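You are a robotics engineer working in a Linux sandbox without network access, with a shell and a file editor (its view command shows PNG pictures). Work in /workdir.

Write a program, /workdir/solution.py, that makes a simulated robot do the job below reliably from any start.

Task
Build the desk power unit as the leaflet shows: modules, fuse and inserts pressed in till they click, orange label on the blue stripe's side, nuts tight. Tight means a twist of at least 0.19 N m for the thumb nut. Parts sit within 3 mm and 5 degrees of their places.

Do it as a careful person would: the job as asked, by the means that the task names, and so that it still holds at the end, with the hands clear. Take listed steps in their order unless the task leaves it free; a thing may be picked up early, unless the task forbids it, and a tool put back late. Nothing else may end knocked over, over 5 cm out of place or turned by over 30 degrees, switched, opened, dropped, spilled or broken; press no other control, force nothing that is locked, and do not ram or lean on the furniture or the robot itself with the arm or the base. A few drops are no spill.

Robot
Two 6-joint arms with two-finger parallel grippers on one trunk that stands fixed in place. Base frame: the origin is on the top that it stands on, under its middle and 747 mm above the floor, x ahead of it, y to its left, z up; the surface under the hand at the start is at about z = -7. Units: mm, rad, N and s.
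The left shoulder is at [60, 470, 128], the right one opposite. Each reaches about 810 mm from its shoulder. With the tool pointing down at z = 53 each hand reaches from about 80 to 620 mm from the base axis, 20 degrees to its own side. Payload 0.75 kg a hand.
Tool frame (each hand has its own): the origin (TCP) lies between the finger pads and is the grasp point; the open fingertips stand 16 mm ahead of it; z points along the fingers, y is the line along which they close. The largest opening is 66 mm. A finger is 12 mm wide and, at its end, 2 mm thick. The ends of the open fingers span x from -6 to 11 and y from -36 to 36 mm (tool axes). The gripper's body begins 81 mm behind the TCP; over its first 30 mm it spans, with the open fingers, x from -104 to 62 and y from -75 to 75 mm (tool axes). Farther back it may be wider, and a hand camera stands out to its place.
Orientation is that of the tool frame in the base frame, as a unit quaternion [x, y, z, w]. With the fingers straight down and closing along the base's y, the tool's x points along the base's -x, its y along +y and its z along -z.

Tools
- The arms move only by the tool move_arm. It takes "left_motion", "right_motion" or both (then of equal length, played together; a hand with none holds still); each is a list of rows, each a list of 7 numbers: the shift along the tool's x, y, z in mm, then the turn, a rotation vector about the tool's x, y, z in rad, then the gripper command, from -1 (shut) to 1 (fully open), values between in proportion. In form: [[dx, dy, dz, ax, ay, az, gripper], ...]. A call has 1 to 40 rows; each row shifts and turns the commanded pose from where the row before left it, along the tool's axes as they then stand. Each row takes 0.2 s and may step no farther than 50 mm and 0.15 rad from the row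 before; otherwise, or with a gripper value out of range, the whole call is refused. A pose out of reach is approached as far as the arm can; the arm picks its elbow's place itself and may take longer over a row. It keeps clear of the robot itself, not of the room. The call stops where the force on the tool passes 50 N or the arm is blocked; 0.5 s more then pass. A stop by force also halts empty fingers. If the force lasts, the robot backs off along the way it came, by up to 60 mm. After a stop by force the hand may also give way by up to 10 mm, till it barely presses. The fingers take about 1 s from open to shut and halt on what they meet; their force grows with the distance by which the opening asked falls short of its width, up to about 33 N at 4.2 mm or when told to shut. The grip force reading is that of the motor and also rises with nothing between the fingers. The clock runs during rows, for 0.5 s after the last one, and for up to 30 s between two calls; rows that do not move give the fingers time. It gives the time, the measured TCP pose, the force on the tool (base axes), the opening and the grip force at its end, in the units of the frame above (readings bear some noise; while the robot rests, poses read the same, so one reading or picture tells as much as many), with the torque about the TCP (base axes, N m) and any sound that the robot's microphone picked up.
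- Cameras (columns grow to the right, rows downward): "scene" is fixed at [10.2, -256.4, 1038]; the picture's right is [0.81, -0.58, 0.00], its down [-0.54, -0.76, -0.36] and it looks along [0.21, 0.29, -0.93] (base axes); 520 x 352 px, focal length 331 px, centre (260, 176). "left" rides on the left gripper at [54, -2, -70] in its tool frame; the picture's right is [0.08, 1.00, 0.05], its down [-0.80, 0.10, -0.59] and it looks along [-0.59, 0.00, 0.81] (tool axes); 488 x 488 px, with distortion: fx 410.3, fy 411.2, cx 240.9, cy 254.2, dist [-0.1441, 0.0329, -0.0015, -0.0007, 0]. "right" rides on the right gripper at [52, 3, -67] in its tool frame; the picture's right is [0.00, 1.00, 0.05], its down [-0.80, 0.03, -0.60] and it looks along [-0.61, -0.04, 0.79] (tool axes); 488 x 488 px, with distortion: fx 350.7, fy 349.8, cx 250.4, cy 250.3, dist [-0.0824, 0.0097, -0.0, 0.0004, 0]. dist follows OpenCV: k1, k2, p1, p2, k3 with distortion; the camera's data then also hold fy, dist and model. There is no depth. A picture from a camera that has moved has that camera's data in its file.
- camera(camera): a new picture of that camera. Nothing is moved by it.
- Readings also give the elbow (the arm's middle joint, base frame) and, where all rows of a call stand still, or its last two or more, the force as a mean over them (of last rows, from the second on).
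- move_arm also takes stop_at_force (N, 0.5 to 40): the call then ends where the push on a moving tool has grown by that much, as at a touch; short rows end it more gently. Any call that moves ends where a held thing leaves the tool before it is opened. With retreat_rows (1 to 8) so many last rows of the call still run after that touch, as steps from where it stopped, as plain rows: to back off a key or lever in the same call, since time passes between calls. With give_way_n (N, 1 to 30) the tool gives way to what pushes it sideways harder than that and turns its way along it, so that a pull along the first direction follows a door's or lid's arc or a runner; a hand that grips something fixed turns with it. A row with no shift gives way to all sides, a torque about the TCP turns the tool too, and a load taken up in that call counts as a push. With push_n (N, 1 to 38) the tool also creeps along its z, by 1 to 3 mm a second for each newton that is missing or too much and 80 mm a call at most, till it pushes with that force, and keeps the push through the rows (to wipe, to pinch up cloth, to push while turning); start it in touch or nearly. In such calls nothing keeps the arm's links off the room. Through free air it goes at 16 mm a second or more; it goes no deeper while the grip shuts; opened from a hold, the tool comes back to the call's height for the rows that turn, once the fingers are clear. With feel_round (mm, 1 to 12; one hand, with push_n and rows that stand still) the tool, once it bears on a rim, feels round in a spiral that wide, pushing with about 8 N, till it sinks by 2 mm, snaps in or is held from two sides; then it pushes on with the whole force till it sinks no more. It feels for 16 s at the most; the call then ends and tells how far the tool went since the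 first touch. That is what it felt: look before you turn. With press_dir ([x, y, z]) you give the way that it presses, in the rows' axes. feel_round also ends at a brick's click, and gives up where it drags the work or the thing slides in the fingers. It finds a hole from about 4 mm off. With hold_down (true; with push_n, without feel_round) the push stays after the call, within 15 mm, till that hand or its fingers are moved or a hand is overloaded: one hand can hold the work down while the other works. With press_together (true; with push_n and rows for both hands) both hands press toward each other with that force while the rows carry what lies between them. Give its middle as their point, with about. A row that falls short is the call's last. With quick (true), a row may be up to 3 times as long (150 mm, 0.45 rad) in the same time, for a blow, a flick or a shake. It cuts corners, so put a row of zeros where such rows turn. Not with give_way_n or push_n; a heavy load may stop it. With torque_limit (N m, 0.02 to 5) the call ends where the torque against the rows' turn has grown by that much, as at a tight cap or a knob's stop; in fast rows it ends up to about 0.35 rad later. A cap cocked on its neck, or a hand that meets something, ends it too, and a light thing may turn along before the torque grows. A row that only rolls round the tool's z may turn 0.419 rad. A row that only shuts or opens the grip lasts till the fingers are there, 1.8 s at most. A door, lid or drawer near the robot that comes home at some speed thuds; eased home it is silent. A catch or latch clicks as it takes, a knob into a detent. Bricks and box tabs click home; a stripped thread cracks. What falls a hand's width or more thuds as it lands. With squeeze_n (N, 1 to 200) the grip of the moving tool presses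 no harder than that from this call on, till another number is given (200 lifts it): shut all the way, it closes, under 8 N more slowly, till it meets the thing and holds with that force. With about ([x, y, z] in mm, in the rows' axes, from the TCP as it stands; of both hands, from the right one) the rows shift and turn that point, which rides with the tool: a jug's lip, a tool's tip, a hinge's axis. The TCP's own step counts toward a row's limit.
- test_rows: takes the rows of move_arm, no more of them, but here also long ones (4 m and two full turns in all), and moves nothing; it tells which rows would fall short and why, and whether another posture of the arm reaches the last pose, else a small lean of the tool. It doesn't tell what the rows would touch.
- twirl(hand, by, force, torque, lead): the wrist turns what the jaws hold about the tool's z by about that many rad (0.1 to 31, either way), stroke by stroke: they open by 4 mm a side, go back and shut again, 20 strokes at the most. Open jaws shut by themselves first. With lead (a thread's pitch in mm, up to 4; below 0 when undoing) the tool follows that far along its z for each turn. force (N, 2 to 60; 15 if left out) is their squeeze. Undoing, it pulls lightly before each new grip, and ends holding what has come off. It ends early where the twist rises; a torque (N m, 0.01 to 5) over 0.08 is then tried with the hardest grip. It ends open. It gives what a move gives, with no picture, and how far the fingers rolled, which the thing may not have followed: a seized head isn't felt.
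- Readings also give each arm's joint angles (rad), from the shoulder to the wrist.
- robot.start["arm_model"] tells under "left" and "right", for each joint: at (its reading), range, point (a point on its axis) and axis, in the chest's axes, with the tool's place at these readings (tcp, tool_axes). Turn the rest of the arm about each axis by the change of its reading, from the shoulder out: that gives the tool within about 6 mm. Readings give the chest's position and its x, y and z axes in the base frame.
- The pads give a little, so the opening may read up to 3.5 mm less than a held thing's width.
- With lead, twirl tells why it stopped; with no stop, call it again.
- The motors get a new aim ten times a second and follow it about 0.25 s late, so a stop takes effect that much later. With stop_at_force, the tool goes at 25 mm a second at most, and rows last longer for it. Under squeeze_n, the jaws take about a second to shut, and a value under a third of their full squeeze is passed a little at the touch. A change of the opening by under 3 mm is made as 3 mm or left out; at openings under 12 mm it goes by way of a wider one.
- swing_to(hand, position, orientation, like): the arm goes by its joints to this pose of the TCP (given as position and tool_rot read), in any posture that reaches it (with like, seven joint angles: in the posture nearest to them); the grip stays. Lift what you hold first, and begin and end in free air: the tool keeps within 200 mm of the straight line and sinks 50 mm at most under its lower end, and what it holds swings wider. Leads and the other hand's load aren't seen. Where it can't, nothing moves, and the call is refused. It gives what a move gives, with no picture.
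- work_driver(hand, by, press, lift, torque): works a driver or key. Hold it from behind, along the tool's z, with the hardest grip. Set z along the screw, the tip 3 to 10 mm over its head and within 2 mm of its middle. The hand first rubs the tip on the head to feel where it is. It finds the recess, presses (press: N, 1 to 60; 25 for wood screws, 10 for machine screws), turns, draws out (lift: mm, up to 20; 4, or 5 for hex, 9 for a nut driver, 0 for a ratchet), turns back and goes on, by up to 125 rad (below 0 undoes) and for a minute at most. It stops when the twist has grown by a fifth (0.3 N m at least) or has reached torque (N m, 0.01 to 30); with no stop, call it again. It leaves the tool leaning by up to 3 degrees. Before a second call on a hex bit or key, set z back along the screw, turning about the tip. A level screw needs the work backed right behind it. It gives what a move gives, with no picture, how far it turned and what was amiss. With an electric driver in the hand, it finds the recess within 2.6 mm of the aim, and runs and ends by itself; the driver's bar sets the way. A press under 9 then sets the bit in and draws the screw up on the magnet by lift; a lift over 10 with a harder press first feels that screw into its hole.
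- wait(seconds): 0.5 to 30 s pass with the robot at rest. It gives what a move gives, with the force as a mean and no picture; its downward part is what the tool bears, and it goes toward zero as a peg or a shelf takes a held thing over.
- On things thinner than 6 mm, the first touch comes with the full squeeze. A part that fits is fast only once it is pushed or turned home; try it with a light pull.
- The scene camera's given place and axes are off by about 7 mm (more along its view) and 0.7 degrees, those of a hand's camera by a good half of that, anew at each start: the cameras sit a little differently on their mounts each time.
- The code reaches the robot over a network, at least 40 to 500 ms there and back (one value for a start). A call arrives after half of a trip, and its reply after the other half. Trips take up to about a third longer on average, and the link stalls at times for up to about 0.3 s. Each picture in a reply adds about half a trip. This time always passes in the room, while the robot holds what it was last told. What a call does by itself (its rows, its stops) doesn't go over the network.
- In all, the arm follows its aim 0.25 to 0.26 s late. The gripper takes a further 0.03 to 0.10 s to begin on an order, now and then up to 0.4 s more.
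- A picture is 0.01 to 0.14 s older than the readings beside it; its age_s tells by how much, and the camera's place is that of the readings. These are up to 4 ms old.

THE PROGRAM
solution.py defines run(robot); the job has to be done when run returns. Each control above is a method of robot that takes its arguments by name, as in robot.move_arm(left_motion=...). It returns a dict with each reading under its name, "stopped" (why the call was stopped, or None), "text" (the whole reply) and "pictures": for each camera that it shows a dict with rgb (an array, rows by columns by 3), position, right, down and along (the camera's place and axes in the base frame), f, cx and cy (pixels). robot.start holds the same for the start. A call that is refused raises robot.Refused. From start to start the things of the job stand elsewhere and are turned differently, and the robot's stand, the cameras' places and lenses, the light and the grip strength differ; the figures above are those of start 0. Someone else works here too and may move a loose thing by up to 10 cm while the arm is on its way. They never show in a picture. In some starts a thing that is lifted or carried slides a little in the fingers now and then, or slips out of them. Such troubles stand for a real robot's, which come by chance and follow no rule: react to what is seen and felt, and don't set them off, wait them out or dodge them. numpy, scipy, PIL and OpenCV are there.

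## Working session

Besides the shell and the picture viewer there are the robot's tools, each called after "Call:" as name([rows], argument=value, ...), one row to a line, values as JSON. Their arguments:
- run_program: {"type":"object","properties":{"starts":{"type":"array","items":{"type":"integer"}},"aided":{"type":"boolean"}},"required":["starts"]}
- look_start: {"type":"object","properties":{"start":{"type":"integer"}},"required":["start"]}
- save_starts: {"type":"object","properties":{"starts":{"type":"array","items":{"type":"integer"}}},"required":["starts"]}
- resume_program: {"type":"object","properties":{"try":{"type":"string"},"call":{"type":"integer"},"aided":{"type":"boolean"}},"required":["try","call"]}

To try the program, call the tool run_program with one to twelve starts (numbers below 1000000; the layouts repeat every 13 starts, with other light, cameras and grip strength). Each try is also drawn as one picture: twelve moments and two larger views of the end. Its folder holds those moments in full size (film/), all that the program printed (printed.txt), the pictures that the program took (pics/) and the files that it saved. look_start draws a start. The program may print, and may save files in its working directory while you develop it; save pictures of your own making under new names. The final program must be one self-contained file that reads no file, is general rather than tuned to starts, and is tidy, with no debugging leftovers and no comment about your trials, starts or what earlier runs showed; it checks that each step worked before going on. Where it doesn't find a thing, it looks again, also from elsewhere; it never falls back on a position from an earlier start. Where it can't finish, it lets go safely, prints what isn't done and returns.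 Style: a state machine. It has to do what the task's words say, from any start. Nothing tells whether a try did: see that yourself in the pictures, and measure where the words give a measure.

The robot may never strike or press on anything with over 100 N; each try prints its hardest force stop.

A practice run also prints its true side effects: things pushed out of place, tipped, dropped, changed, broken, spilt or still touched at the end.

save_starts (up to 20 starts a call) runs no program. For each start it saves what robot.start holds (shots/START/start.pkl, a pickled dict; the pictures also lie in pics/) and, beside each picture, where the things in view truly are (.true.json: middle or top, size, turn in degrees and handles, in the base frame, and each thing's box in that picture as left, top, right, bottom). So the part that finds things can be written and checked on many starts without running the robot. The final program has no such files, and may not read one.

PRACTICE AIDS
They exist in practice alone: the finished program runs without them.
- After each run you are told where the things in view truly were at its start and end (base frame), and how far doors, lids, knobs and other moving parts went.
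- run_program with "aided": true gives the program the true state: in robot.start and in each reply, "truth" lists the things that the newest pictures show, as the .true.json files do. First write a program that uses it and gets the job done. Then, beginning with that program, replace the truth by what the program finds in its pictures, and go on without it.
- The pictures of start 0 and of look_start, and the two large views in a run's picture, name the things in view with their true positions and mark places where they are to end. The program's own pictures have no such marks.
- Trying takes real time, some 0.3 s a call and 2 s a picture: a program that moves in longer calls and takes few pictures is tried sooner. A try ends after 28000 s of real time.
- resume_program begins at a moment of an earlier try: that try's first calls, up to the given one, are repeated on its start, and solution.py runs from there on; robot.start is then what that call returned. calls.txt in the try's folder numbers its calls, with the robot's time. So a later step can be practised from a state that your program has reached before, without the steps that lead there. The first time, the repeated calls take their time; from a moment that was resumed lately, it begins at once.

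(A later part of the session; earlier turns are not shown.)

```bash
cd /workdir && cat src/d_picture.py src/e_arm.py
```

```text
# --------------------------------------------------------------------------------------
# Pictures, and fitting shapes to the edges in them.
# --------------------------------------------------------------------------------------


def sample(image, pixels):
    grid = pixels.astype(np.float32).reshape(len(pixels), -1, 2)
    found = cv2.remap(image, grid, None, cv2.INTER_LINEAR, borderMode=cv2.BORDER_REPLICATE)
    return found.reshape(pixels.shape[:-1] + image.shape[2:])


def edge_maps(rgb, seen):
    """At half size, how much of a sharp edge is near each pixel, for each of eight directions."""
    smooth, third = cv2.GaussianBlur(rgb, (0, 0), 0.9), np.full((1, 3), 1 / 3)
    du, dv = (cv2.Sobel(smooth, -1, *order, scale=0.25) for order in ((1, 0), (0, 1)))
    uu, uv, vv, grey = (cv2.transform(image, third) for image in (du * du, du * dv, dv * dv, smooth))
    ridge = cv2.morphologyEx(np.sqrt(uu + vv), cv2.MORPH_TOPHAT, np.ones((7, 7), np.uint8))
    contrast = (ridge / (grey + 60)) ** 2
    strength = contrast / (contrast + 0.03 ** 2) * seen
    angle = (cv2.phase(uu - vv, 2 * uv, angleInDegrees=True) / 2).astype(np.uint8)
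    maps = []
    for direction in np.arange(8) * np.pi / 8:
        alike = (np.cos(np.arange(256) * DEG - direction) ** 12).astype(np.float32)
        near = cv2.dilate(strength * cv2.LUT(angle, alike.round(3)), np.ones((3, 3), np.uint8))
        maps.append(cv2.pyrDown(near))
    return np.array(maps)


def tints(rgb, table):
    """How well these colours deserve each name, from 0 to 1, judged against the table's colour."""
    shades = np.moveaxis((rgb + 10) / (table + 10), -1, 0)
    red, green, blue = np.log(shades)
    yellow = (shades[1] - shades[2]) / np.maximum(shades[0] - shades[2], 0.01)
    light, plain = (red + green + blue) / 3, ramp(abs(red - green) + abs(red - blue), 0.9, 0.55)
    return {"red": ramp(red - green, 0.3, 0.7) * ramp(yellow, 0.4, 0.24),
            "orange": ramp(red - blue, 0.4, 0.9) * ramp(yellow, 0.12, 0.28),
            "blue": ramp(blue - red, 0.25, 0.6),
            "dark": ramp(light, -0.15, -0.55) * plain,
            "grey": ramp(light, -0.9, -0.5) * ramp(light, 0.5, 0.1) * plain,
            "metal": ramp(light, -1.1, -0.6) * plain,
            "white": ramp(light, -0.05, 0.2) * plain}


class Picture:
    """eye(x) is the map from the base frame into the camera's; it depends on these slots of the belief x."""

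    def __init__(self, data, eye=None, slots=None):
        self.eye, self.slots = eye, slots
        self.rgb = np.asarray(data["rgb"], np.float32)
        self.size = np.array(self.rgb.shape[1::-1])
        self.focal = np.array([data["f"], data.get("fy", data["f"])])
        self.centre = np.array([data["cx"], data["cy"]]) - 0.5
        self.lens = np.asarray(data.get("dist", np.zeros(5)), float)
        self.pose = np.eye(4)
        axes = np.column_stack([data["right"], data["down"], data["along"]])
        self.pose[:3, :3] = Rotation.from_matrix(axes).as_matrix()
        self.pose[:3, 3] = data["position"]
        self.covered = np.zeros(self.rgb.shape[:2], np.uint8)

    def project(self, points):
        """Pixels of points in the camera's frame."""
        depth = np.maximum(points[..., 2], 1.0)
        x, y = points[..., 0] / depth, points[..., 1] / depth
        k1, k2, p1, p2, _ = self.lens
        r = np.minimum(x * x + y * y, 2.0)
        k = 1 + k1 * r + k2 * r * r
        bent = x * k + 2 * p1 * x * y + p2 * (r + 2 * x * x), y * k + p1 * (r + 2 * y * y) + 2 * p2 * x * y
        return np.stack(bent, -1) * self.focal + self.centre

    def rays(self, pixels):
        matrix = np.array([[self.focal[0], 0, self.centre[0]], [0, self.focal[1], self.centre[1]], [0, 0, 1]])
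        flat = cv2.undistortPoints(np.asarray(pixels, float).reshape(-1, 1, 2), matrix, self.lens)[:, 0]
        return np.column_stack([flat, np.ones(len(flat))])

    def shows(self, points, border=4):
        pixels = self.project(points)
        inside = (points[..., 2] > 20) & ((pixels > border) & (pixels < self.size - 1 - border)).all(-1)
        at = np.clip(pixels, 0, self.size - 1).round().astype(int)
        return inside & (self.covered[at[..., 1], at[..., 0]] == 0)

    def edge_maps(self):
        return edge_maps(self.rgb, self.covered == 0)

    def table_colour(self):
        return np.median(self.rgb[::4, ::4][self.covered[::4, ::4] == 0], 0)


def in_sight(picture, points, view, screens):
    """Which points are in the picture and behind none of the screens, which are shapes with their views."""
    shown = picture.shows(apply(view, points))
    for other, other_view in screens:
        shown &= ~other.hides(place(inv(other_view)), apply(inv(other_view) @ view, points), 0.8)
    return shown


class Trace:
    """Points along the edges that a shape would show in a picture from a given view."""

    def __init__(self, picture, shape, view, screens=(), spacing=6.0):
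        eye = place(inv(view))
        edges = shape.edges_from(eye)
        a, b = edges[:, :3], edges[:, 3:6]
        length = norm(picture.project(apply(view, a)) - picture.project(apply(view, b)))
        counts = np.clip(length / spacing, 1, 90).astype(int)
        index = np.repeat(np.arange(len(edges)), counts)
        part = np.concatenate([(np.arange(n) + 0.75) / (n + 0.5) for n in counts])
        points = a[index] + (b - a)[index] * part[:, None]
        to_eye = unit(eye - points)
        first, second = (edges[index, 6:9] * to_eye).sum(1), (edges[index, 9:12] * to_eye).sum(1)
        keep = (np.maximum(first, second) >= 0) & ~shape.hides(eye, points, -0.15)
        self.whole = int(keep.sum())
        keep[keep] = in_sight(picture, points[keep], view, screens)
        self.picture, self.index, self.part, self.points = picture, index[keep], part[keep], points[keep]
        self.dark = edges[self.index, 12]
        self.pixels = picture.project(apply(view, self.points))
        ahead = picture.project(apply(view, self.points + 0.05 * unit(b - a)[self.index]))
        self.along = unit(ahead - self.pixels)
        self.across = self.along[:, ::-1] * (-1, 1)
        self.share = np.minimum(length[self.index] / spacing, 1.0)
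        self.offsets = self.strengths = np.zeros((0, 4))

    def search(self, reach):
        """Finds the four strongest steps in colour across the edge at each point."""
        if not len(self.points):
            return self
        steps = np.arange(-reach - 2, reach + 3.0)
        spread = self.along[:, None, None] * np.array([-2, -1, 0, 1, 2.0])[:, None] * self.share[:, None, None, None]
        grid = self.pixels[:, None, None] + self.across[:, None, None] * steps[:, None, None] + spread
        colours = sample(self.picture.rgb, grid).mean(2)
        change = colours[:, 2:] - colours[:, :-2]
        size = norm(change) / np.sqrt(3)
        before, here, after = size[:, :-2], size[:, 1:-1], size[:, 2:]
        peak = (here >= before) & (here > after) & (change[:, 1:-1].sum(2) * self.dark[:, None] >= 0)
        contrast = here / (colours[:, 2:-2].mean(2) + 60)
        strength = peak * contrast ** 2 / (contrast ** 2 + 0.04 ** 2)
        offset = steps[2:-2] + peak * 0.5 * (after - before) / np.maximum(2 * here - before - after, 1e-3)
        best = np.argsort(-strength, 1)[:, :4]
        self.offsets, self.strengths = np.take_along_axis(offset, best, 1), np.take_along_axis(strength, best, 1)
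        return self

    def slides(self, slopes, count):
        """The best few places for the pixels, which move by slopes times numbers of spread one."""
        drift = slopes.mean(0)
        half = int(np.clip(1.6 * norm(drift).max(), 3, 45))
        offsets = 2.0 * np.stack(np.meshgrid(*[np.arange(-half, half + 1)] * 2), -1)
        unlikely = (offsets @ inv(drift @ drift.T + 4 * np.eye(2)) * offsets).sum(2)
        forms, sizes, _ = np.linalg.svd((slopes - drift).reshape(-1, slopes.shape[2]), full_matrices=False)
        grids = [np.linspace(-2.4, 2.4, 2 * min(most, int(size / np.sqrt(len(slopes)))) + 3)[1:-1]
                 for size, most in zip(sizes, (4, 3, 1))]
        maps = np.pad(self.picture.edge_maps, ((0, 0), (half, half), (half, half)))
        directions = np.round(np.arctan2(self.across[:, 1], self.across[:, 0]) * 8 / np.pi).astype(int) % 8
        some = slice(None, None, 1 + len(slopes) // 120)
        found = []
        for amounts in itertools.product(*grids):
            pixels = self.pixels + (forms[:, :3] @ (sizes[:3] * amounts)).reshape(-1, 2)
            cells = np.clip(np.round(pixels / 2), 0, self.picture.size // 2 - 1).astype(int)
            total = sum(share * maps[direction, v:v + 2 * half + 1, u:u + 2 * half + 1]
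                        for (u, v), direction, share in zip(cells[some], directions[some], self.share[some]))
            score = total / self.share[some].sum() - 0.008 * (unlikely + np.square(amounts).sum())
            found.append((score.max(), pixels + offsets[np.unravel_index(score.argmax(), score.shape)]))
        return [pixels for _, pixels in sorted(found, key=lambda one: -one[0])[:count]]

    def moved(self, view):
        """How far the points go across their edges when seen from another view."""
        return ((self.picture.project(apply(view, self.points)) - self.pixels) * self.across).sum(1)

    def pull(self, moved, blur):
        """For each point, the way to the step that it likely belongs to, and the weight of that."""
        gaps = self.offsets - moved[:, None]
        odds = self.strengths * np.exp(-0.5 * (gaps / blur) ** 2)
        total = odds.sum(1) + 1e-12
        return (odds * gaps).sum(1) / total, self.share * total / (total + 0.15)

    def support(self, view, blur=1.0):
        gaps = self.offsets - self.moved(view)[:, None]
        return (self.strengths * np.exp(-0.5 * (gaps / blur) ** 2)).max(1)


def colouring(picture, shape, view, screens):
    """How well the picture has the shape's colours in their places, from 0 to 1."""
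    points, colours = shape.spots_from(place(inv(view)))
    shown = in_sight(picture, points, view, screens)
    if not shown.any():
        return 0.5
    found = tints(sample(picture.rgb, picture.project(apply(view, points[shown]))), picture.table_colour)
    return np.mean([found[colour][index] for index, colour in enumerate(colours[shown])])


class Fit:
    """Finds the numbers x, each of spread one, at which a shape seen from view(x) lies on the picture's edges."""

    def __init__(self, picture, shape, view, x, reach=6, screens=()):
        x = np.array(x, float)
        for reach in (reach, max(3, reach // 2), 3):
            trace = Trace(picture, shape, view(x), screens).search(reach)
            _, slopes = jacobian(lambda v: trace.moved(view(v)), x)
            step = np.zeros(len(x))
            for blur in np.geomspace(reach / 2, max(0.6, reach / 6), 6):
                wanted, weights = trace.pull(slopes @ step, blur)
                weights = weights / (0.5 + blur ** 2) / np.sqrt(1 + weights.sum() / 40)
                self.information = slopes.T @ (weights[:, None] * slopes) + np.eye(len(x))
                step += np.linalg.solve(self.information, slopes.T @ (weights * wanted) - x - step)
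            x += step
        self.x, self.view, self.trace, self.count = x, view(x), trace, trace.share.sum()
        self.quality = trace.support(self.view) @ trace.share / (self.count + 3)
        self.colouring = colouring(picture, shape, self.view, screens)
        self.merit = (self.quality - 0.3) * np.sqrt(self.count) - 0.03 * x @ x
        self.good = self.quality + 0.6 * min(self.colouring, 0.4) > 0.6

    def share_moved(self, before):
        """The share of the points that lay clearly elsewhere in an earlier view."""
        old, new = (self.trace.picture.project(apply(view, self.trace.points)) for view in (before, self.view))
        return (norm(new - old) > 1.5).sum() / max(len(old), 1)


def fit_anywhere(picture, shape, view, size, screens=()):
    """The best fit within the spread of the numbers, or None where too little of the shape would show."""
    trace = Trace(picture, shape, view(np.zeros(size)), screens)
    if len(trace.points) < 8:
        return None
    _, slopes = jacobian(lambda x: picture.project(apply(view(x), trace.points)), np.zeros(size))
    flat = slopes.reshape(-1, size) / np.sqrt(len(slopes))
    undo = np.linalg.solve(flat.T @ flat + np.eye(size), flat.T) / np.sqrt(len(slopes))
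    starts = [undo @ (pixels - trace.pixels).ravel() for pixels in trace.slides(slopes, 2)]
    return max((Fit(picture, shape, view, x, 6, screens) for x in [*starts, np.zeros(size)]), key=lambda fit: fit.merit)
# --------------------------------------------------------------------------------------
# What is known, and how well: one Kalman filter over the arms' errors and the things' places.
# --------------------------------------------------------------------------------------


class Trouble(Exception):
    """A step did not work out."""


class Belief:
    TABLE, SIZE = 0, 1

    def __init__(self):
        self.x = np.array([-7.0, 1.02])
        self.spread = np.diag([6.0, 0.04]) ** 2

    @property
    def table(self):
        return self.x[self.TABLE]

    @property
    def size(self):
        return self.x[self.SIZE]

    def add(self, doubts):
        slots = len(self.x) + np.arange(len(doubts))
        self.x, self.spread = np.pad(self.x, (0, len(slots))), np.pad(self.spread, (0, len(slots)))
        self.loosen(slots, doubts)
        return slots

    def loosen(self, slots, doubts, keep=1.0):
        self.x[slots] *= keep
        self.spread[slots] *= keep
        self.spread[:, slots] *= keep
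        self.spread[slots, slots] += np.square(doubts)

    def root(self, slots):
        """The matrix that turns numbers of spread one into changes of x, as far as these slots tell them."""
        own = np.linalg.cholesky(self.spread[np.ix_(slots, slots)] + 1e-12 * np.eye(len(slots)))
        return self.spread[:, slots] @ inv(own).T

    def adopt(self, fit):
        self.x = self.x + fit.root @ fit.x
        self.spread += fit.root @ (inv(fit.information) - np.eye(len(fit.x))) @ fit.root.T


# --------------------------------------------------------------------------------------
# The arms.
# --------------------------------------------------------------------------------------

DOWN = np.diag([-1.0, 1.0, -1.0, 1.0])
FULL_GAP = 66.0
PAD, TIP = np.array([3.0, 0.0, 10.5]), np.array([3.0, 0.0, 15.6])
DEAD_BAND = np.array([0.2, 1.25, 0.5, 0.25, 0.3, 0.25]) * DEG
STIFFNESS = np.array([43.0, 265.0, 227.0, 10.4, 37.0, 10.4])
JOINT_ERROR = np.array([1.0, 0.8, 1.0, 2.5, 2.5, 3.0]) * DEG
JOINT_PLAY = np.array([0.25, 0.3, 0.4, 0.7, 0.7, 0.7]) * DEG
MOUNT_ERROR = np.array([2.2, 2.2, 4.4, 0.007, 0.007, 0.007])


class Arm:
    def __init__(self, robot, belief, name):
        self.robot, self.belief, self.name = robot, belief, name
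        model = robot.start["arm_model"][name]
        _, shoulder, _, elbow, _, wrist, _ = np.array(model["point"], float)
        self.side = -np.sign(shoulder[1])
        self.shoulder = shoulder + robot.start["chest position"]
        self.upper, self.fore, self.hand = norm(np.diff([shoulder, elbow, wrist, model["tcp"]], axis=0))
        outward = turn(Z * self.side * model["at"][0])[:3, 0]
        self.bend = np.arctan2((elbow - shoulder) @ outward, (elbow - shoulder)[2]) - model["at"][1]
        self.low, self.high = np.delete(model["range"], 2, 0).T
        self.slots = belief.add(np.r_[JOINT_ERROR, JOINT_PLAY])
        self.way, self.angles = np.zeros(6), np.zeros(6)
        self.grip, self.load, self.clicked = 1.0, None, False
        self.park = shift(300, -self.side * 400, 240) @ DOWN
        self.read(robot.start)
        self.mount = self.find_mount(Picture(robot.start["pictures"][name]))

    def read(self, reply):
        self.reading = shift(*reply[self.name + "_position"])
        self.reading[:3, :3] = Rotation.from_quat(reply[self.name + "_tool_rot"]).as_matrix()
        before, self.angles = self.angles, self.inverse(self.reading)
        keep = 0.985 * np.exp(-norm(self.angles - before))
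        self.belief.loosen(self.slots[6:], JOINT_PLAY * np.sqrt(1 - keep ** 2), keep)
        self.gap = reply[self.name + "_finger_gap"]
        self.force = np.array(reply.get(self.name + "_mean force", reply[self.name + "_contact_force"]))
        self.twist = -self.reading[:3, 2] @ reply[self.name + "_ft_torque"]
        self.reply = reply

    def find_mount(self, picture):
        """The tool's pose as the hand's camera sees it, taken from the outline of the fingers."""
        given, shape = inv(picture.pose) @ self.reading, finger_shape(self.gap)

        def view(x):
            return nudge(x * MOUNT_ERROR) @ given

        trace = Trace(picture, shape, given).search(40)
        _, slopes = jacobian(lambda x: trace.moved(view(x)), np.zeros(6))
        grid = np.array(list(itertools.product(np.linspace(-3.5, 3.5, 21), repeat=3)))
        gaps = trace.offsets - (grid @ slopes[:, :3].T)[:, :, None]
        best = (trace.strengths ** 2 * np.exp(-gaps ** 2 / 18)).max(2).sum(1).argmax()
        return Fit(picture, shape, view, np.r_[grid[best], 0, 0, 0], 10).view

    def snap(self, keep=False):
        """A new picture of the hand's camera; one to keep for later gets a joint play of its own."""
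        angles, slots = self.angles, np.r_[self.slots[:6], self.belief.add(JOINT_PLAY)] if keep else self.slots
        picture = Picture(self.ask("camera", camera=self.name)["pictures"][self.name],
                          lambda x: self.mount @ inv(self.forward(angles + x[slots[:6]] + x[slots[6:]])), slots)
        finger = np.array([(-30, 7.8, -62), (-18.5, 4.6, -30), (-2, 0, 15.7), (8, 0, 15.7), (8, 1.6, 15.7),
                           (13.1, 13, -10), (17, 22, -26), (24, 45, -40), (0, 45, -62)]) + Y * self.gap / 2
        for side in (-1, 1):
            outline = picture.project(apply(self.mount, finger * (1, side, 1)))
            cv2.fillPoly(picture.covered, [outline.round().astype(np.int32)], 1)
        picture.covered = cv2.dilate(picture.covered, np.ones((9, 9), np.uint8))
        return picture

    def forward(self, q):
        """The tool's pose at the joint angles q."""
        base = turn(Z * self.side * q[0])
        fore = base @ turn(Y * (q[1] + q[2]))
        pose = fore @ turn(Z * self.side * q[3]) @ turn(Y * q[4]) @ turn(Z * self.side * q[5])
        upper = base[:3, 0] * np.sin(q[1] + self.bend) + Z * np.cos(q[1] + self.bend)
        pose[:3, 3] = self.shoulder + upper * self.upper + fore[:3, 2] * self.fore + pose[:3, 2] * self.hand
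        return pose

    def inverse(self, pose):
        """The joint angles for a pose; the elbow comes out straight where it is out of reach."""
        wrist = pose[:3, 3] - pose[:3, 2] * self.hand - self.shoulder
        cosine = (wrist @ wrist - self.upper ** 2 - self.fore ** 2) / (2 * self.upper * self.fore)
        elbow = np.arccos(min(1.0, max(-1.0, cosine)))
        lean = np.arctan2(np.hypot(wrist[0], wrist[1]), wrist[2])
        lean -= np.arctan2(self.fore * np.sin(elbow), self.upper + self.fore * np.cos(elbow))
        rest = (turn(Z * bearing(wrist)) @ turn(Y * (lean + elbow))).T @ pose
        return np.array([self.side * bearing(wrist), lean - self.bend, elbow + self.bend,
                         self.side * bearing(rest[:, 2]), np.arccos(min(1.0, rest[2, 2])),
                         self.side * np.arctan2(rest[2, 1], -rest[2, 0])])

    def joints_at(self, x):
        return self.angles + x[self.slots[:6]] + x[self.slots[6:]]

    def pose_at(self, x):
        return self.forward(self.joints_at(x))

    @property
    def joints(self):
        return self.joints_at(self.belief.x)

    @property
    def pose(self):
        return self.forward(self.joints)

    def slack(self, pose):
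        """The least angle left to a joint's stop, a straight elbow or wrist, or an elbow that swings out past the base."""
        q = self.inverse(pose)
        overhang = (26 - self.upper * np.sin(q[1])) * max(np.sin(q[0]), 0) + 40 * np.cos(q[0])
        return min((q - self.low).min(), (self.high - q).min(), q[2] - self.bend - 0.2, q[4] - 0.25, 1 - overhang / 100)

    def ask(self, control, **options):
        reply = getattr(self.robot, control)(**options)
        self.clicked |= any(word in str(reply.get("heard")) for word in ("snap", "click"))
        return reply

    def play(self, poses, **options):
        """Sends the steps between the poses as rows; tells whether all of them were run."""
        rows = [[*unnudge(inv(a) @ b).tolist(), self.grip] for a, b in zip(poses, poses[1:])]
        for first in range(0, len(rows), 40):
            self.read(self.ask("move_arm", **{self.name + "_motion": rows[first:first + 40]}, **options))
            if "is now the measured one" in self.reply["text"]:
                self.way = np.zeros(6)
            if self.load and self.gap < 3:
                raise Trouble(f"the {self.load.kind.name} slipped out of the fingers")
            if self.reply["stopped"]:
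                return False
        return True

    def follow(self, path, pace=40.0, rest=1, **options):
        """Leads the joints through the path, at so many mm a row, taking up friction where one turns back."""
        if not path:
            return True
        path = np.array([self.joints, *path]) + self.angles - self.joints
        aims = [path[0] + self.way * DEAD_BAND / 2]
        for a, b in zip(path, path[1:]):
            self.way = np.where(abs(b - a) > 0.02 * DEG, np.sign(b - a), self.way)
            aims += [q + self.way * DEAD_BAND / 2 for q in ((a, b) if len(aims) == 1 else (b,))]
        fine = np.vstack([np.linspace(a, b, 8, endpoint=False) for a, b in zip(aims, aims[1:])] + [aims[-1]])
        poses = [self.forward(q) for q in fine]
        steps = np.array([unnudge(inv(a) @ b) for a, b in zip(poses, poses[1:])])
        paces = np.where(np.arange(len(steps)) < 8, max(pace, 5.0), pace)
        effort = np.maximum(norm(steps[:, :3]) / paces, norm(steps[:, 3:]) / np.minimum(0.135, paces / 100))
        effort = np.r_[0, np.cumsum(effort + 1e-9)]
        count = int(np.ceil(effort[-1]))
        marks = np.r_[0, np.arange(count) + 0.6, count - 0.12, count] * effort[-1] / count
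        rows = np.column_stack([np.interp(marks, effort, column) for column in fine.T])
        return self.play([self.forward(q) for q in [*rows, *rows[-1:].repeat(rest, 0)]], **options)

    def line(self, start, end):
        """Joint angles along the straight way between two poses."""
        twist = rotvec(inv(start) @ end)
        count = int(max(norm(place(end) - place(start)) / 15, norm(twist) / 0.15) + 0.999)
        return [self.inverse(shift(*(place(end) - place(start)) * t) @ start @ turn(twist * t))
                for t in np.arange(1, count + 1) / count]

    def sweep(self, start, end):
        """Like line, but the tool turns the way round that the wrist allows."""
        first, last = self.inverse(start), self.inverse(end)
        count = 1 + int(max(norm(place(end) - place(start)) / 25, abs(last - first).max() / 0.25))
        path = []
        for t in np.arange(1, count + 1) / count:
            between = first + (last - first) * t
            pose = self.forward(between)
            pose[:3, 3] = place(start) + (place(end) - place(start)) * t
            path.append(np.r_[self.inverse(pose)[:5], between[5]])
        return path

    def glide(self, pose, pace=20.0, **options):
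        return self.follow(self.line(self.pose, pose), pace, **options)

    def settle(self, pose, point=PAD, within=0.4, tries=4, radius=35.0):
        """Brings a point of the tool onto its place by small steps, sparing the stiff joints a turn back."""
        def miss(q):
            now = self.forward(q)
            return np.r_[(apply(now, point) - apply(pose, point)) * (1, 1, 0.3),
                         rotvec(now @ inv(pose)) * (14, 14, radius)]

        for _ in range(tries):
            error, slopes = jacobian(miss, self.joints)
            if norm(error) < within:
                return True
            choices = []
            for used in itertools.product((0, 1), repeat=6):
                some = slopes * used
                step = -np.linalg.solve(some.T @ some + np.eye(6) * (0.1 / DEG) ** 2, some.T @ error)
                scatter = norm(some.T) * DEAD_BAND * np.where(step * self.way < 0, 0.2, 0.05)
                choices.append((norm(np.r_[error + some @ step, scatter]), step))
            step = min(choices, key=lambda choice: choice[0])[1]
            self.follow([self.joints + step], pace=max(0.5, norm(slopes @ step) / 3), rest=0)
        return False

    def push_down(self, force):
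        """Sets the joints' aims so far beyond them that the fingertips push harder by this force; gives that change."""
        _, levers = jacobian(lambda q: apply(self.forward(q), TIP) / 1000, self.joints)
        change = -force * levers[2] / STIFFNESS
        self.follow([self.joints + change], pace=3, rest=3)
        return change

    def roll(self, angle, pace=0.41, **options):
        return self.play([turn(Z * part) for part in np.linspace(0, angle, 2 + int(abs(angle) / pace))], **options)

    def roll_to(self, angle, **options):
        return self.roll(angle - self.side * self.angles[5], **options)

    def set_gap(self, gap, **options):
        before, self.grip = self.grip, float(np.clip((gap - 33.2) / 32.8, -1, 1))
        if abs(self.grip - before) > 0.01:
            self.play([self.reading] * 2, **options)
```

```bash
cd /workdir && cat src/f_world.py src/g_find.py
```

```text
# --------------------------------------------------------------------------------------
# The things on the bench.
# --------------------------------------------------------------------------------------

SLIP = np.array([1, 0, 1, 0, 1, 0])


def doubts(across, up, tilt, spin):
    return np.array([across, across, up, tilt * DEG, tilt * DEG, spin * DEG])


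class Thing:
    """Something that rests on the table or rides in a hand; its base is None while its place is unknown."""

    def __init__(self, belief, kind):
        self.belief, self.kind, self.shape = belief, kind, kind.shape
        self.slots = belief.add(np.zeros(6))
        self.size_slots = np.r_[Belief.SIZE, belief.add([0.07 if kind is LEAFLET else 0.2 / kind.length])]
        self.rest((0, 0), 0, kind.leans[0])
        self.base = None

    def rest(self, spot, yaw, lean, spin=0, floor=0.0):
        """From now on it lies at about this spot, so high over the table, in this stance or one that looks alike."""
        self.holder, self.base, self.face = None, upright((*spot[:2], floor), yaw), self.kind.face(lean, spin)
        self.votes = {stance: 0.3 * (stance[1] == spin) for stance in self.kind.alike(lean, spin)}
        self.votes[lean, spin] += 0.1
        turned = min(10, 700 / self.kind.length)
        up, tilt = (3, turned / 2) if floor else (0.5, 2) if lean > 45 else (0.2, 0.03)
        self.belief.loosen(self.slots, doubts(8, up, tilt, turned), 0)

    @property
    def stance(self):
        """The likeliest lean and spin."""
        return max(self.votes, key=self.votes.get)

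    def ride(self, arm, grasp):
        """From now on it moves with the arm's tool, squared up between the fingers."""
        pad = shift(*PAD)
        off = unnudge(inv(arm.pose @ pad) @ self.pose @ grasp @ pad)
        self.holder, self.base = arm, pad @ nudge(off * SLIP)
        self.face = sized(inv(grasp @ pad), 1 / self.belief.size)
        self.belief.loosen(self.slots, np.array([1.5, 0.4, 1.5, 0.8 * DEG, 1.5 * DEG, 0.8 * DEG]), 0)

    def sit(self, trough, seat):
        """From now on it moves with the trough, in which it has about this pose."""
        self.holder, self.base, self.face = trough, seat, np.eye(4)
        self.belief.loosen(self.slots, doubts(0.4, 2.5, 40 / self.kind.length, 60 / self.kind.length), 0)

    def size_at(self, x):
        return x[self.size_slots].sum()

    def pose_at(self, x):
        ground = self.holder.pose_at(x) if self.holder else shift(z=x[Belief.TABLE])
        return ground @ self.base @ nudge(x[self.slots]) @ sized(self.face, self.size_at(x))

    @property
    def pose(self):
        return self.pose_at(self.belief.x)

    @property
    def cloud(self):
        return apply(self.pose, self.shape.cloud * self.size_at(self.belief.x))

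    def view_at(self, picture, x):
        """The map from the nominal shape into the frame of the picture's camera."""
        return picture.eye(x) @ self.pose_at(x) @ grow(self.size_at(x))

    def match(self, picture, others=()):
        """Fits the thing to the picture; the others may hide some of it."""
        belief = self.belief
        between = np.setxor1d(picture.slots, self.holder.slots) if self.holder else picture.slots
        root = belief.root(np.r_[Belief.TABLE, self.size_slots, self.slots, between])
        screens = [(other.shape, other.view_at(picture, belief.x)) for other in others
                   if other is not self and other.base is not None and other.share_in(picture) > 0]
        fit = fit_anywhere(picture, self.shape, lambda x: self.view_at(picture, belief.x + root @ x), root.shape[1], screens)
        if fit:
            fit.root = root
        return fit

    def recognise(self, picture, others=()):
        """Fits a resting thing to a picture in each of the stances that look alike, and keeps the likeliest."""
        fits = {}
        for stance in self.votes:
            self.face = self.kind.face(*stance)
            fits[stance] = self.match(picture, others)
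        if all(fits.values()) and any(fit.good for fit in fits.values()):
            for stance, fit in fits.items():
                self.votes[stance] += fit.merit + 0.2 * fit.colouring * np.sqrt(fit.count)
        self.face, fit = self.kind.face(*self.stance), fits[self.stance]
        note("recognise", self, picture, fit)
        if fit and fit.good:
            self.belief.adopt(fit)
        return fit

    def share_in(self, picture):
        return picture.shows(apply(picture.eye(self.belief.x), self.cloud)).mean()

    def track(self, picture, others=()):
        """Brings the thing's pose up to date from a picture, also if all of it has slid a little.
        Tells how clearly it shows, from 0 to 1."""
        belief = self.belief
        loose = doubts(4, 4, 7, 7) * (SLIP + 0.1) if self.holder else doubts(6, 0, 0, 600 / self.kind.length)
        belief.loosen(self.slots, loose / 40)
        fit, spread = self.match(picture, others), belief.spread.copy()
        if fit and (fit.quality < 0.68 or norm(fit.x) > 2.5):
            belief.loosen(self.slots, loose)
            slid = self.match(picture, others)
            if slid.merit > fit.merit + 0.4 and slid.share_moved(self.view_at(picture, belief.x)) > 0.6:
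                note("say", "   slid", fit.quality, slid.quality, (slid.root @ slid.x)[self.slots] * [1, 1, 1, 57, 57, 57])
                fit = slid
            else:
                belief.spread = spread
        note("fit", self, picture, fit)
        if not (fit and fit.good):
            return 0.0
        belief.adopt(fit)
        return fit.quality
# --------------------------------------------------------------------------------------
# Finding things in pictures.
# --------------------------------------------------------------------------------------

BENCH = lattice(np.arange(-40, 731, 10.0), np.arange(-630, 631, 10.0), [0.0]).reshape(-1, 3)
ASKEW = 28


def overview(robot, belief):
    """A new picture of the fixed camera."""
    slots = belief.add(doubts(7, 12, 0.7, 0.7))
    picture = Picture(robot.camera(camera="scene")["pictures"]["scene"],
                      lambda x: nudge(x[slots]) @ inv(picture.pose), slots)
    return picture


def stencil(shape, pose, spacing):
    """What shows of a shape from above: points on edges, their directions, and for each colour its points."""
    eye = apply(inv(pose), Z * 5000)
    edges = shape.edges_from(eye)
    facing = np.maximum(edges[:, 6:9] @ unit(eye), edges[:, 9:12] @ unit(eye))
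    edges = edges[(facing > 0.2) | (norm(edges[:, 6:9]) == 0)]
    lengths = np.r_[0, np.cumsum(norm(edges[:, 3:6] - edges[:, :3]))]
    count = int(np.clip(lengths[-1] / spacing, 24, 140))
    part, index = np.modf(np.interp((np.arange(count) + 0.5) / count, lengths / lengths[-1], range(len(lengths))))
    a, b = edges[index.astype(int), :3], edges[index.astype(int), 3:6]
    points = a + (b - a) * part[:, None]
    keep = ~shape.hides(eye, points, -0.15)
    along = (b - a)[keep] @ pose[:3, :3].T
    spots, colours = shape.spots_from(eye)
    return (apply(pose, points[keep]), np.arctan2(along[:, 1], along[:, 0]),
            {colour: apply(pose, spots[colours == colour]) for colour in colours})


class Overhead:
    """A picture redrawn as seen from straight above, in which all places of a shape are scored at once."""

    def __init__(self, picture, belief):
        self.picture, self.layers = picture, {}
        self.eye = picture.eye(belief.x) @ shift(z=belief.table)
        height = inv(self.eye)[2, 3]
        self.cell = np.clip(height / 135, 1.3, 5.0)
        local = apply(self.eye, BENCH)
        shown = np.vstack([BENCH[picture.shows(local) & (norm(local) < 2.1 * height)], place(inv(self.eye))])[:, :2]
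        self.corner = shown.min(0) - 10
        self.cells = 4 * np.ceil((shown.max(0) + 10 - self.corner) / self.cell / 4).astype(int)

    def layer(self, height):
        """At this height over the table, the evidence for each direction of an edge and for each colour."""
        level = round(height / self.cell / 2.6)
        if level not in self.layers:
            axes = [start + (np.arange(0, n, 4) + 1.75) * self.cell for start, n in zip(self.corner, self.cells)]
            local = apply(self.eye, lattice(*axes, [level * self.cell * 2.6])[:, :, 0].swapaxes(0, 1))
            pixels, seen = (cv2.resize(coarse.astype(np.float32), None, fx=8, fy=8)
                            for coarse in (self.picture.project(local), self.picture.shows(local)))
            rgb, seen = sample(self.picture.rgb, pixels), seen > 0.8
            edges = edge_maps(rgb, seen)
            usual = 0.15 + 1.2 * cv2.blur(edges.mean(0), (15, 15))
            layer = dict(enumerate(edges - usual))
            for name, tint in tints(cv2.blur(rgb, (2, 2))[::2, ::2], self.picture.table_colour).items():
                layer[name] = (tint + 2 * cv2.dilate(tint, np.ones((3, 3)))) / 3 - 0.6
            self.layers[level] = {name: (100 * one * seen[::2, ::2]).astype(np.int16) for name, one in layer.items()}
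        return self.layers[level]

    def gather(self, points, names):
        """The mean evidence at these points, for every place of their origin."""
        total = np.zeros(self.cells[::-1], np.int16)
        for (i, j), height, name in zip(np.round(points[:, :2] / self.cell).astype(int).tolist(), points[:, 2], names):
            part = self.layer(height)[name][max(j, 0):min(j, 0) or None, max(i, 0):min(i, 0) or None]
            total[max(-j, 0):min(-j, 0) or None, max(-i, 0):min(-i, 0) or None] += part
        return total * np.float32(0.01 / len(points))


class Scan:
    """For every place in an overhead picture, the best score of a resting shape and the turn that gives it."""

    def __init__(self, overhead, thing, lean, floor, size):
        self.picture, self.corner, self.cell = overhead.picture, overhead.corner, overhead.cell
        self.lie, self.size = (lean, floor), size
        pose = shift(z=floor) @ grow(size) @ thing.kind.face(lean)
        points, directions, colours = stencil(thing.shape, pose, 2.5 * self.cell)
        period = 2 * np.pi if lean % 180 else thing.kind.period
        steps = np.ceil(period * norm(points[:, :2]).max() / self.cell / 2)
        self.yaws = np.linspace(0, period, min(int(steps), 180), False)
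        top, self.best = np.full(overhead.cells[::-1], -1, np.float32), np.zeros(overhead.cells[::-1], np.uint8)
        for index, yaw in enumerate(self.yaws):
            spin = turn(Z * yaw)
            score = overhead.gather(apply(spin, points), np.round((directions + yaw) * 8 / np.pi + 4).astype(int) % 8)
            if colours:
                score += 0.6 * np.min([overhead.gather(apply(spin, spots), itertools.repeat(colour))
                                       for colour, spots in colours.items()], 0)
            np.putmask(self.best, score > top, index)
            np.maximum(top, score, out=top)
        self.score = (top * 100).astype(np.int8)
        rows, columns = np.nonzero((top == cv2.dilate(top, np.ones((15, 15)))) & (top > 0.1))
        self.peaks = (self.corner + self.cell * np.column_stack([columns, rows]))[np.argsort(-top[rows, columns])[:4]]

    def near(self, spot, reach=14):
        """The best score near a spot, with its place and turn."""
        low, high = (np.maximum((spot + side * reach - self.corner) / self.cell, 0).round().astype(int) for side in (-1, 1))
        window = self.score[low[1]:high[1], low[0]:high[0]]
        if not window.size:
            return 0.0, spot, 0.0
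        i, j = low + np.unravel_index(window.argmax(), window.shape)[::-1]
        return self.score[j, i] / 100, self.corner + self.cell * np.array([i, j]), self.yaws[self.best[j, i]]


class Bench:
    """All that is on the bench; the things that are easiest to tell come first."""

    def __init__(self, belief, arms):
        robot = Shape().box(0, 0, 90, 90, 0, 45).box(0, 0, 45, 45, 45, 350)
        for x, y, z in (arm.shoulder for arm in arms):
            for width, height in ((204, 10), (136, 55), (136, 90), (132, z), (126, z + 50)):
                robot.box(x, y, width, width, height, height)
            robot.box(350, y + np.sign(y) * 130, 700, 0, 120, 120)
        self.belief, self.fixtures, self.clutter = belief, robot.cloud, robot.cloud
        self.things = [Thing(belief, kind) for kind in (FRAME, TROUGH, LEAFLET, HOLDER, SWITCH, DATA, CHARGER, SOCKET,
                                                        SOCKET, FUSE_MODULE, INSERT, INSERT, CARRIER, NUT, NUT)]
        self.trough, self.built = self.things[1], []

    @property
    def missing(self):
        return [thing for thing in self.things if thing.base is None]

    def cloud(self, *without):
        """Points in all that stands on the bench."""
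        return np.vstack([self.clutter] + [thing.cloud for thing in self.things
                                           if thing.base is not None and thing not in without])

    def carve_clutter(self, pictures):
        """Takes for an obstacle all that rises from the table, looks black from every side and is no known thing."""
        heights = np.array([5, 18, 32, 50, 70, 90, 115, 140, 170])
        self.clutter = self.fixtures
        free = (BENCH[:, 0] > 200) & (cKDTree(self.cloud()[:, :2]).query(BENCH[:, :2])[0] > 28)
        points = BENCH[free, None] + Z * (heights + self.belief.table)[:, None]
        seen, black = np.zeros((2, *points.shape[:2]))
        for picture in pictures:
            local = apply(picture.eye(self.belief.x), points)
            shade = cv2.erode(cv2.blur(picture.rgb.mean(2), (5, 5)), np.ones((5, 5))) / picture.table_colour.mean()
            shown = picture.shows(local)
            seen += shown
            black += shown & (sample(shade, picture.project(local)) < 0.5)
        solid = np.cumprod(black > 0.74 * seen + 0.3, 1) > 0
        self.clutter = np.vstack([self.fixtures, points[solid & solid[:, 1:2]]])

    def search(self, things, pictures, any_lean=False, floors=(0,), witnesses=(), least=0.75):
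        """Looks for the things in the pictures, on the table or on higher floors of the unit. The witnesses are
        further pictures that only confirm, and a find has to be worth more than the least."""
        scans = {thing.kind: [] for thing in things}
        for picture in pictures:
            overhead = Overhead(picture, self.belief)
            for thing in {thing.kind: thing for thing in things}.values():
                doubt = np.sqrt(self.belief.spread.diagonal()[thing.size_slots].sum())
                steps = np.array([-1.1, 0, 1.1] if doubt * thing.kind.length > 8 else [0])
                sizes = thing.size_at(self.belief.x) + doubt * steps
                leans = thing.kind.leans if any_lean or thing.kind is HOLDER else thing.kind.leans[:1]
                scans[thing.kind] += [Scan(overhead, thing, *how) for how in itertools.product(leans, floors, sizes)]
        for thing in things:
            self.identify(thing, self.guesses(thing, scans[thing.kind]), pictures, witnesses, least)

    def guesses(self, thing, scans):
        """The likeliest free places, each with its score, turn, lean and floor, and the pictures that show it best."""
        def is_free(spot, floor):
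            if floor:
                return norm(below - spot).min() < 12 and norm(twins - spot).min(initial=99) > radius
            return norm(taken - spot).min(initial=99) > radius

        taken, radius = self.cloud(thing)[len(self.clutter):, :2], min(thing.kind.width / 2, 24)
        twins = np.reshape([other.pose[:2, 3] for other in self.built if other.kind is thing.kind], (-1, 2))
        below = self.trough.cloud[:, :2] if any(scan.lie[1] for scan in scans) else None
        found = []
        for scan in scans:
            alike = [other for other in scans if (other.lie, other.size) == (scan.lie, scan.size)]
            for peak in scan.peaks:
                if is_free(peak, scan.lie[1]):
                    views = sorted(((*other.near(peak), other.picture) for other in alike), key=lambda view: -view[0])
                    best, spot, yaw, _ = views[0]
                    score = best + sum(np.clip(view[0], -0.1, 0.3) for view in views[1:2] + views[2:][-2:]) / 2
                    found.append((score, spot, yaw, scan.lie, [view[3] for view in views[:3] if view[0] >= best / 2]))
        kept = []
        for guess in sorted(found, key=lambda guess: -guess[0]):
            if all(guess[0] > 0.6 * other[0] and (norm(guess[1] - other[1]) > 20 or guess[3] != other[3])
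                   for other in kept):
                kept.append(guess)
        if kept and thing.kind is TROUGH:
            score, spot, yaw, *rest = kept[0]
            kept[1:1] = [(score, spot + turn(Z * yaw)[:2, 0] * off, yaw, *rest) for off in (-PITCH, PITCH)]
        return kept[:3 + len({scan.lie[1] for scan in scans})]

    def identify(self, thing, guesses, pictures, witnesses, least):
        """Fits the thing where it was thought to be and at each guess, and keeps the best, if that is good enough."""
        def weigh(score, pictures):
            further = sorted(witnesses, key=lambda picture: -thing.share_in(picture))[:5]
            fits = [fit for fit in (thing.recognise(picture, self.things) for picture in pictures + further) if fit]
            worth = sum((fit.quality + 0.4 * fit.colouring - 0.004 * fit.x @ fit.x) * fit.count for fit in fits)
            worth = worth / (1 + sum(fit.count for fit in fits)) + score / 4
            outcomes.append((worth * any(fit.good for fit in fits), belief.x, belief.spread, dict(vars(thing))))
            belief.x, belief.spread = x.copy(), spread.copy()

        belief = self.belief
        x, spread = belief.x.copy(), belief.spread.copy()
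        outcomes = [(least, x, spread, {**vars(thing), "base": None})]
        if thing.base is not None:
            weigh(guesses[0][0] + 0.1 if guesses else 0, pictures)
        for score, spot, yaw, (lean, floor), best in guesses:
            quarters = range(0, 360 if thing.kind.length < 60 else 1, 90)
            stances = [(yaw + quarter * DEG, lean, 0) for quarter in quarters if lean % 180 or not quarter]
            stances += [(yaw - spin * DEG, ASKEW, spin) for spin in quarters if floor and not lean and quarters[-1]]
            for stance in stances:
                thing.rest(spot, *stance, floor)
                weigh(score, best)
        note("identify", thing, outcomes, pictures)
        _, belief.x, belief.spread, state = max(outcomes, key=lambda outcome: outcome[0])
        vars(thing).update(state)
```

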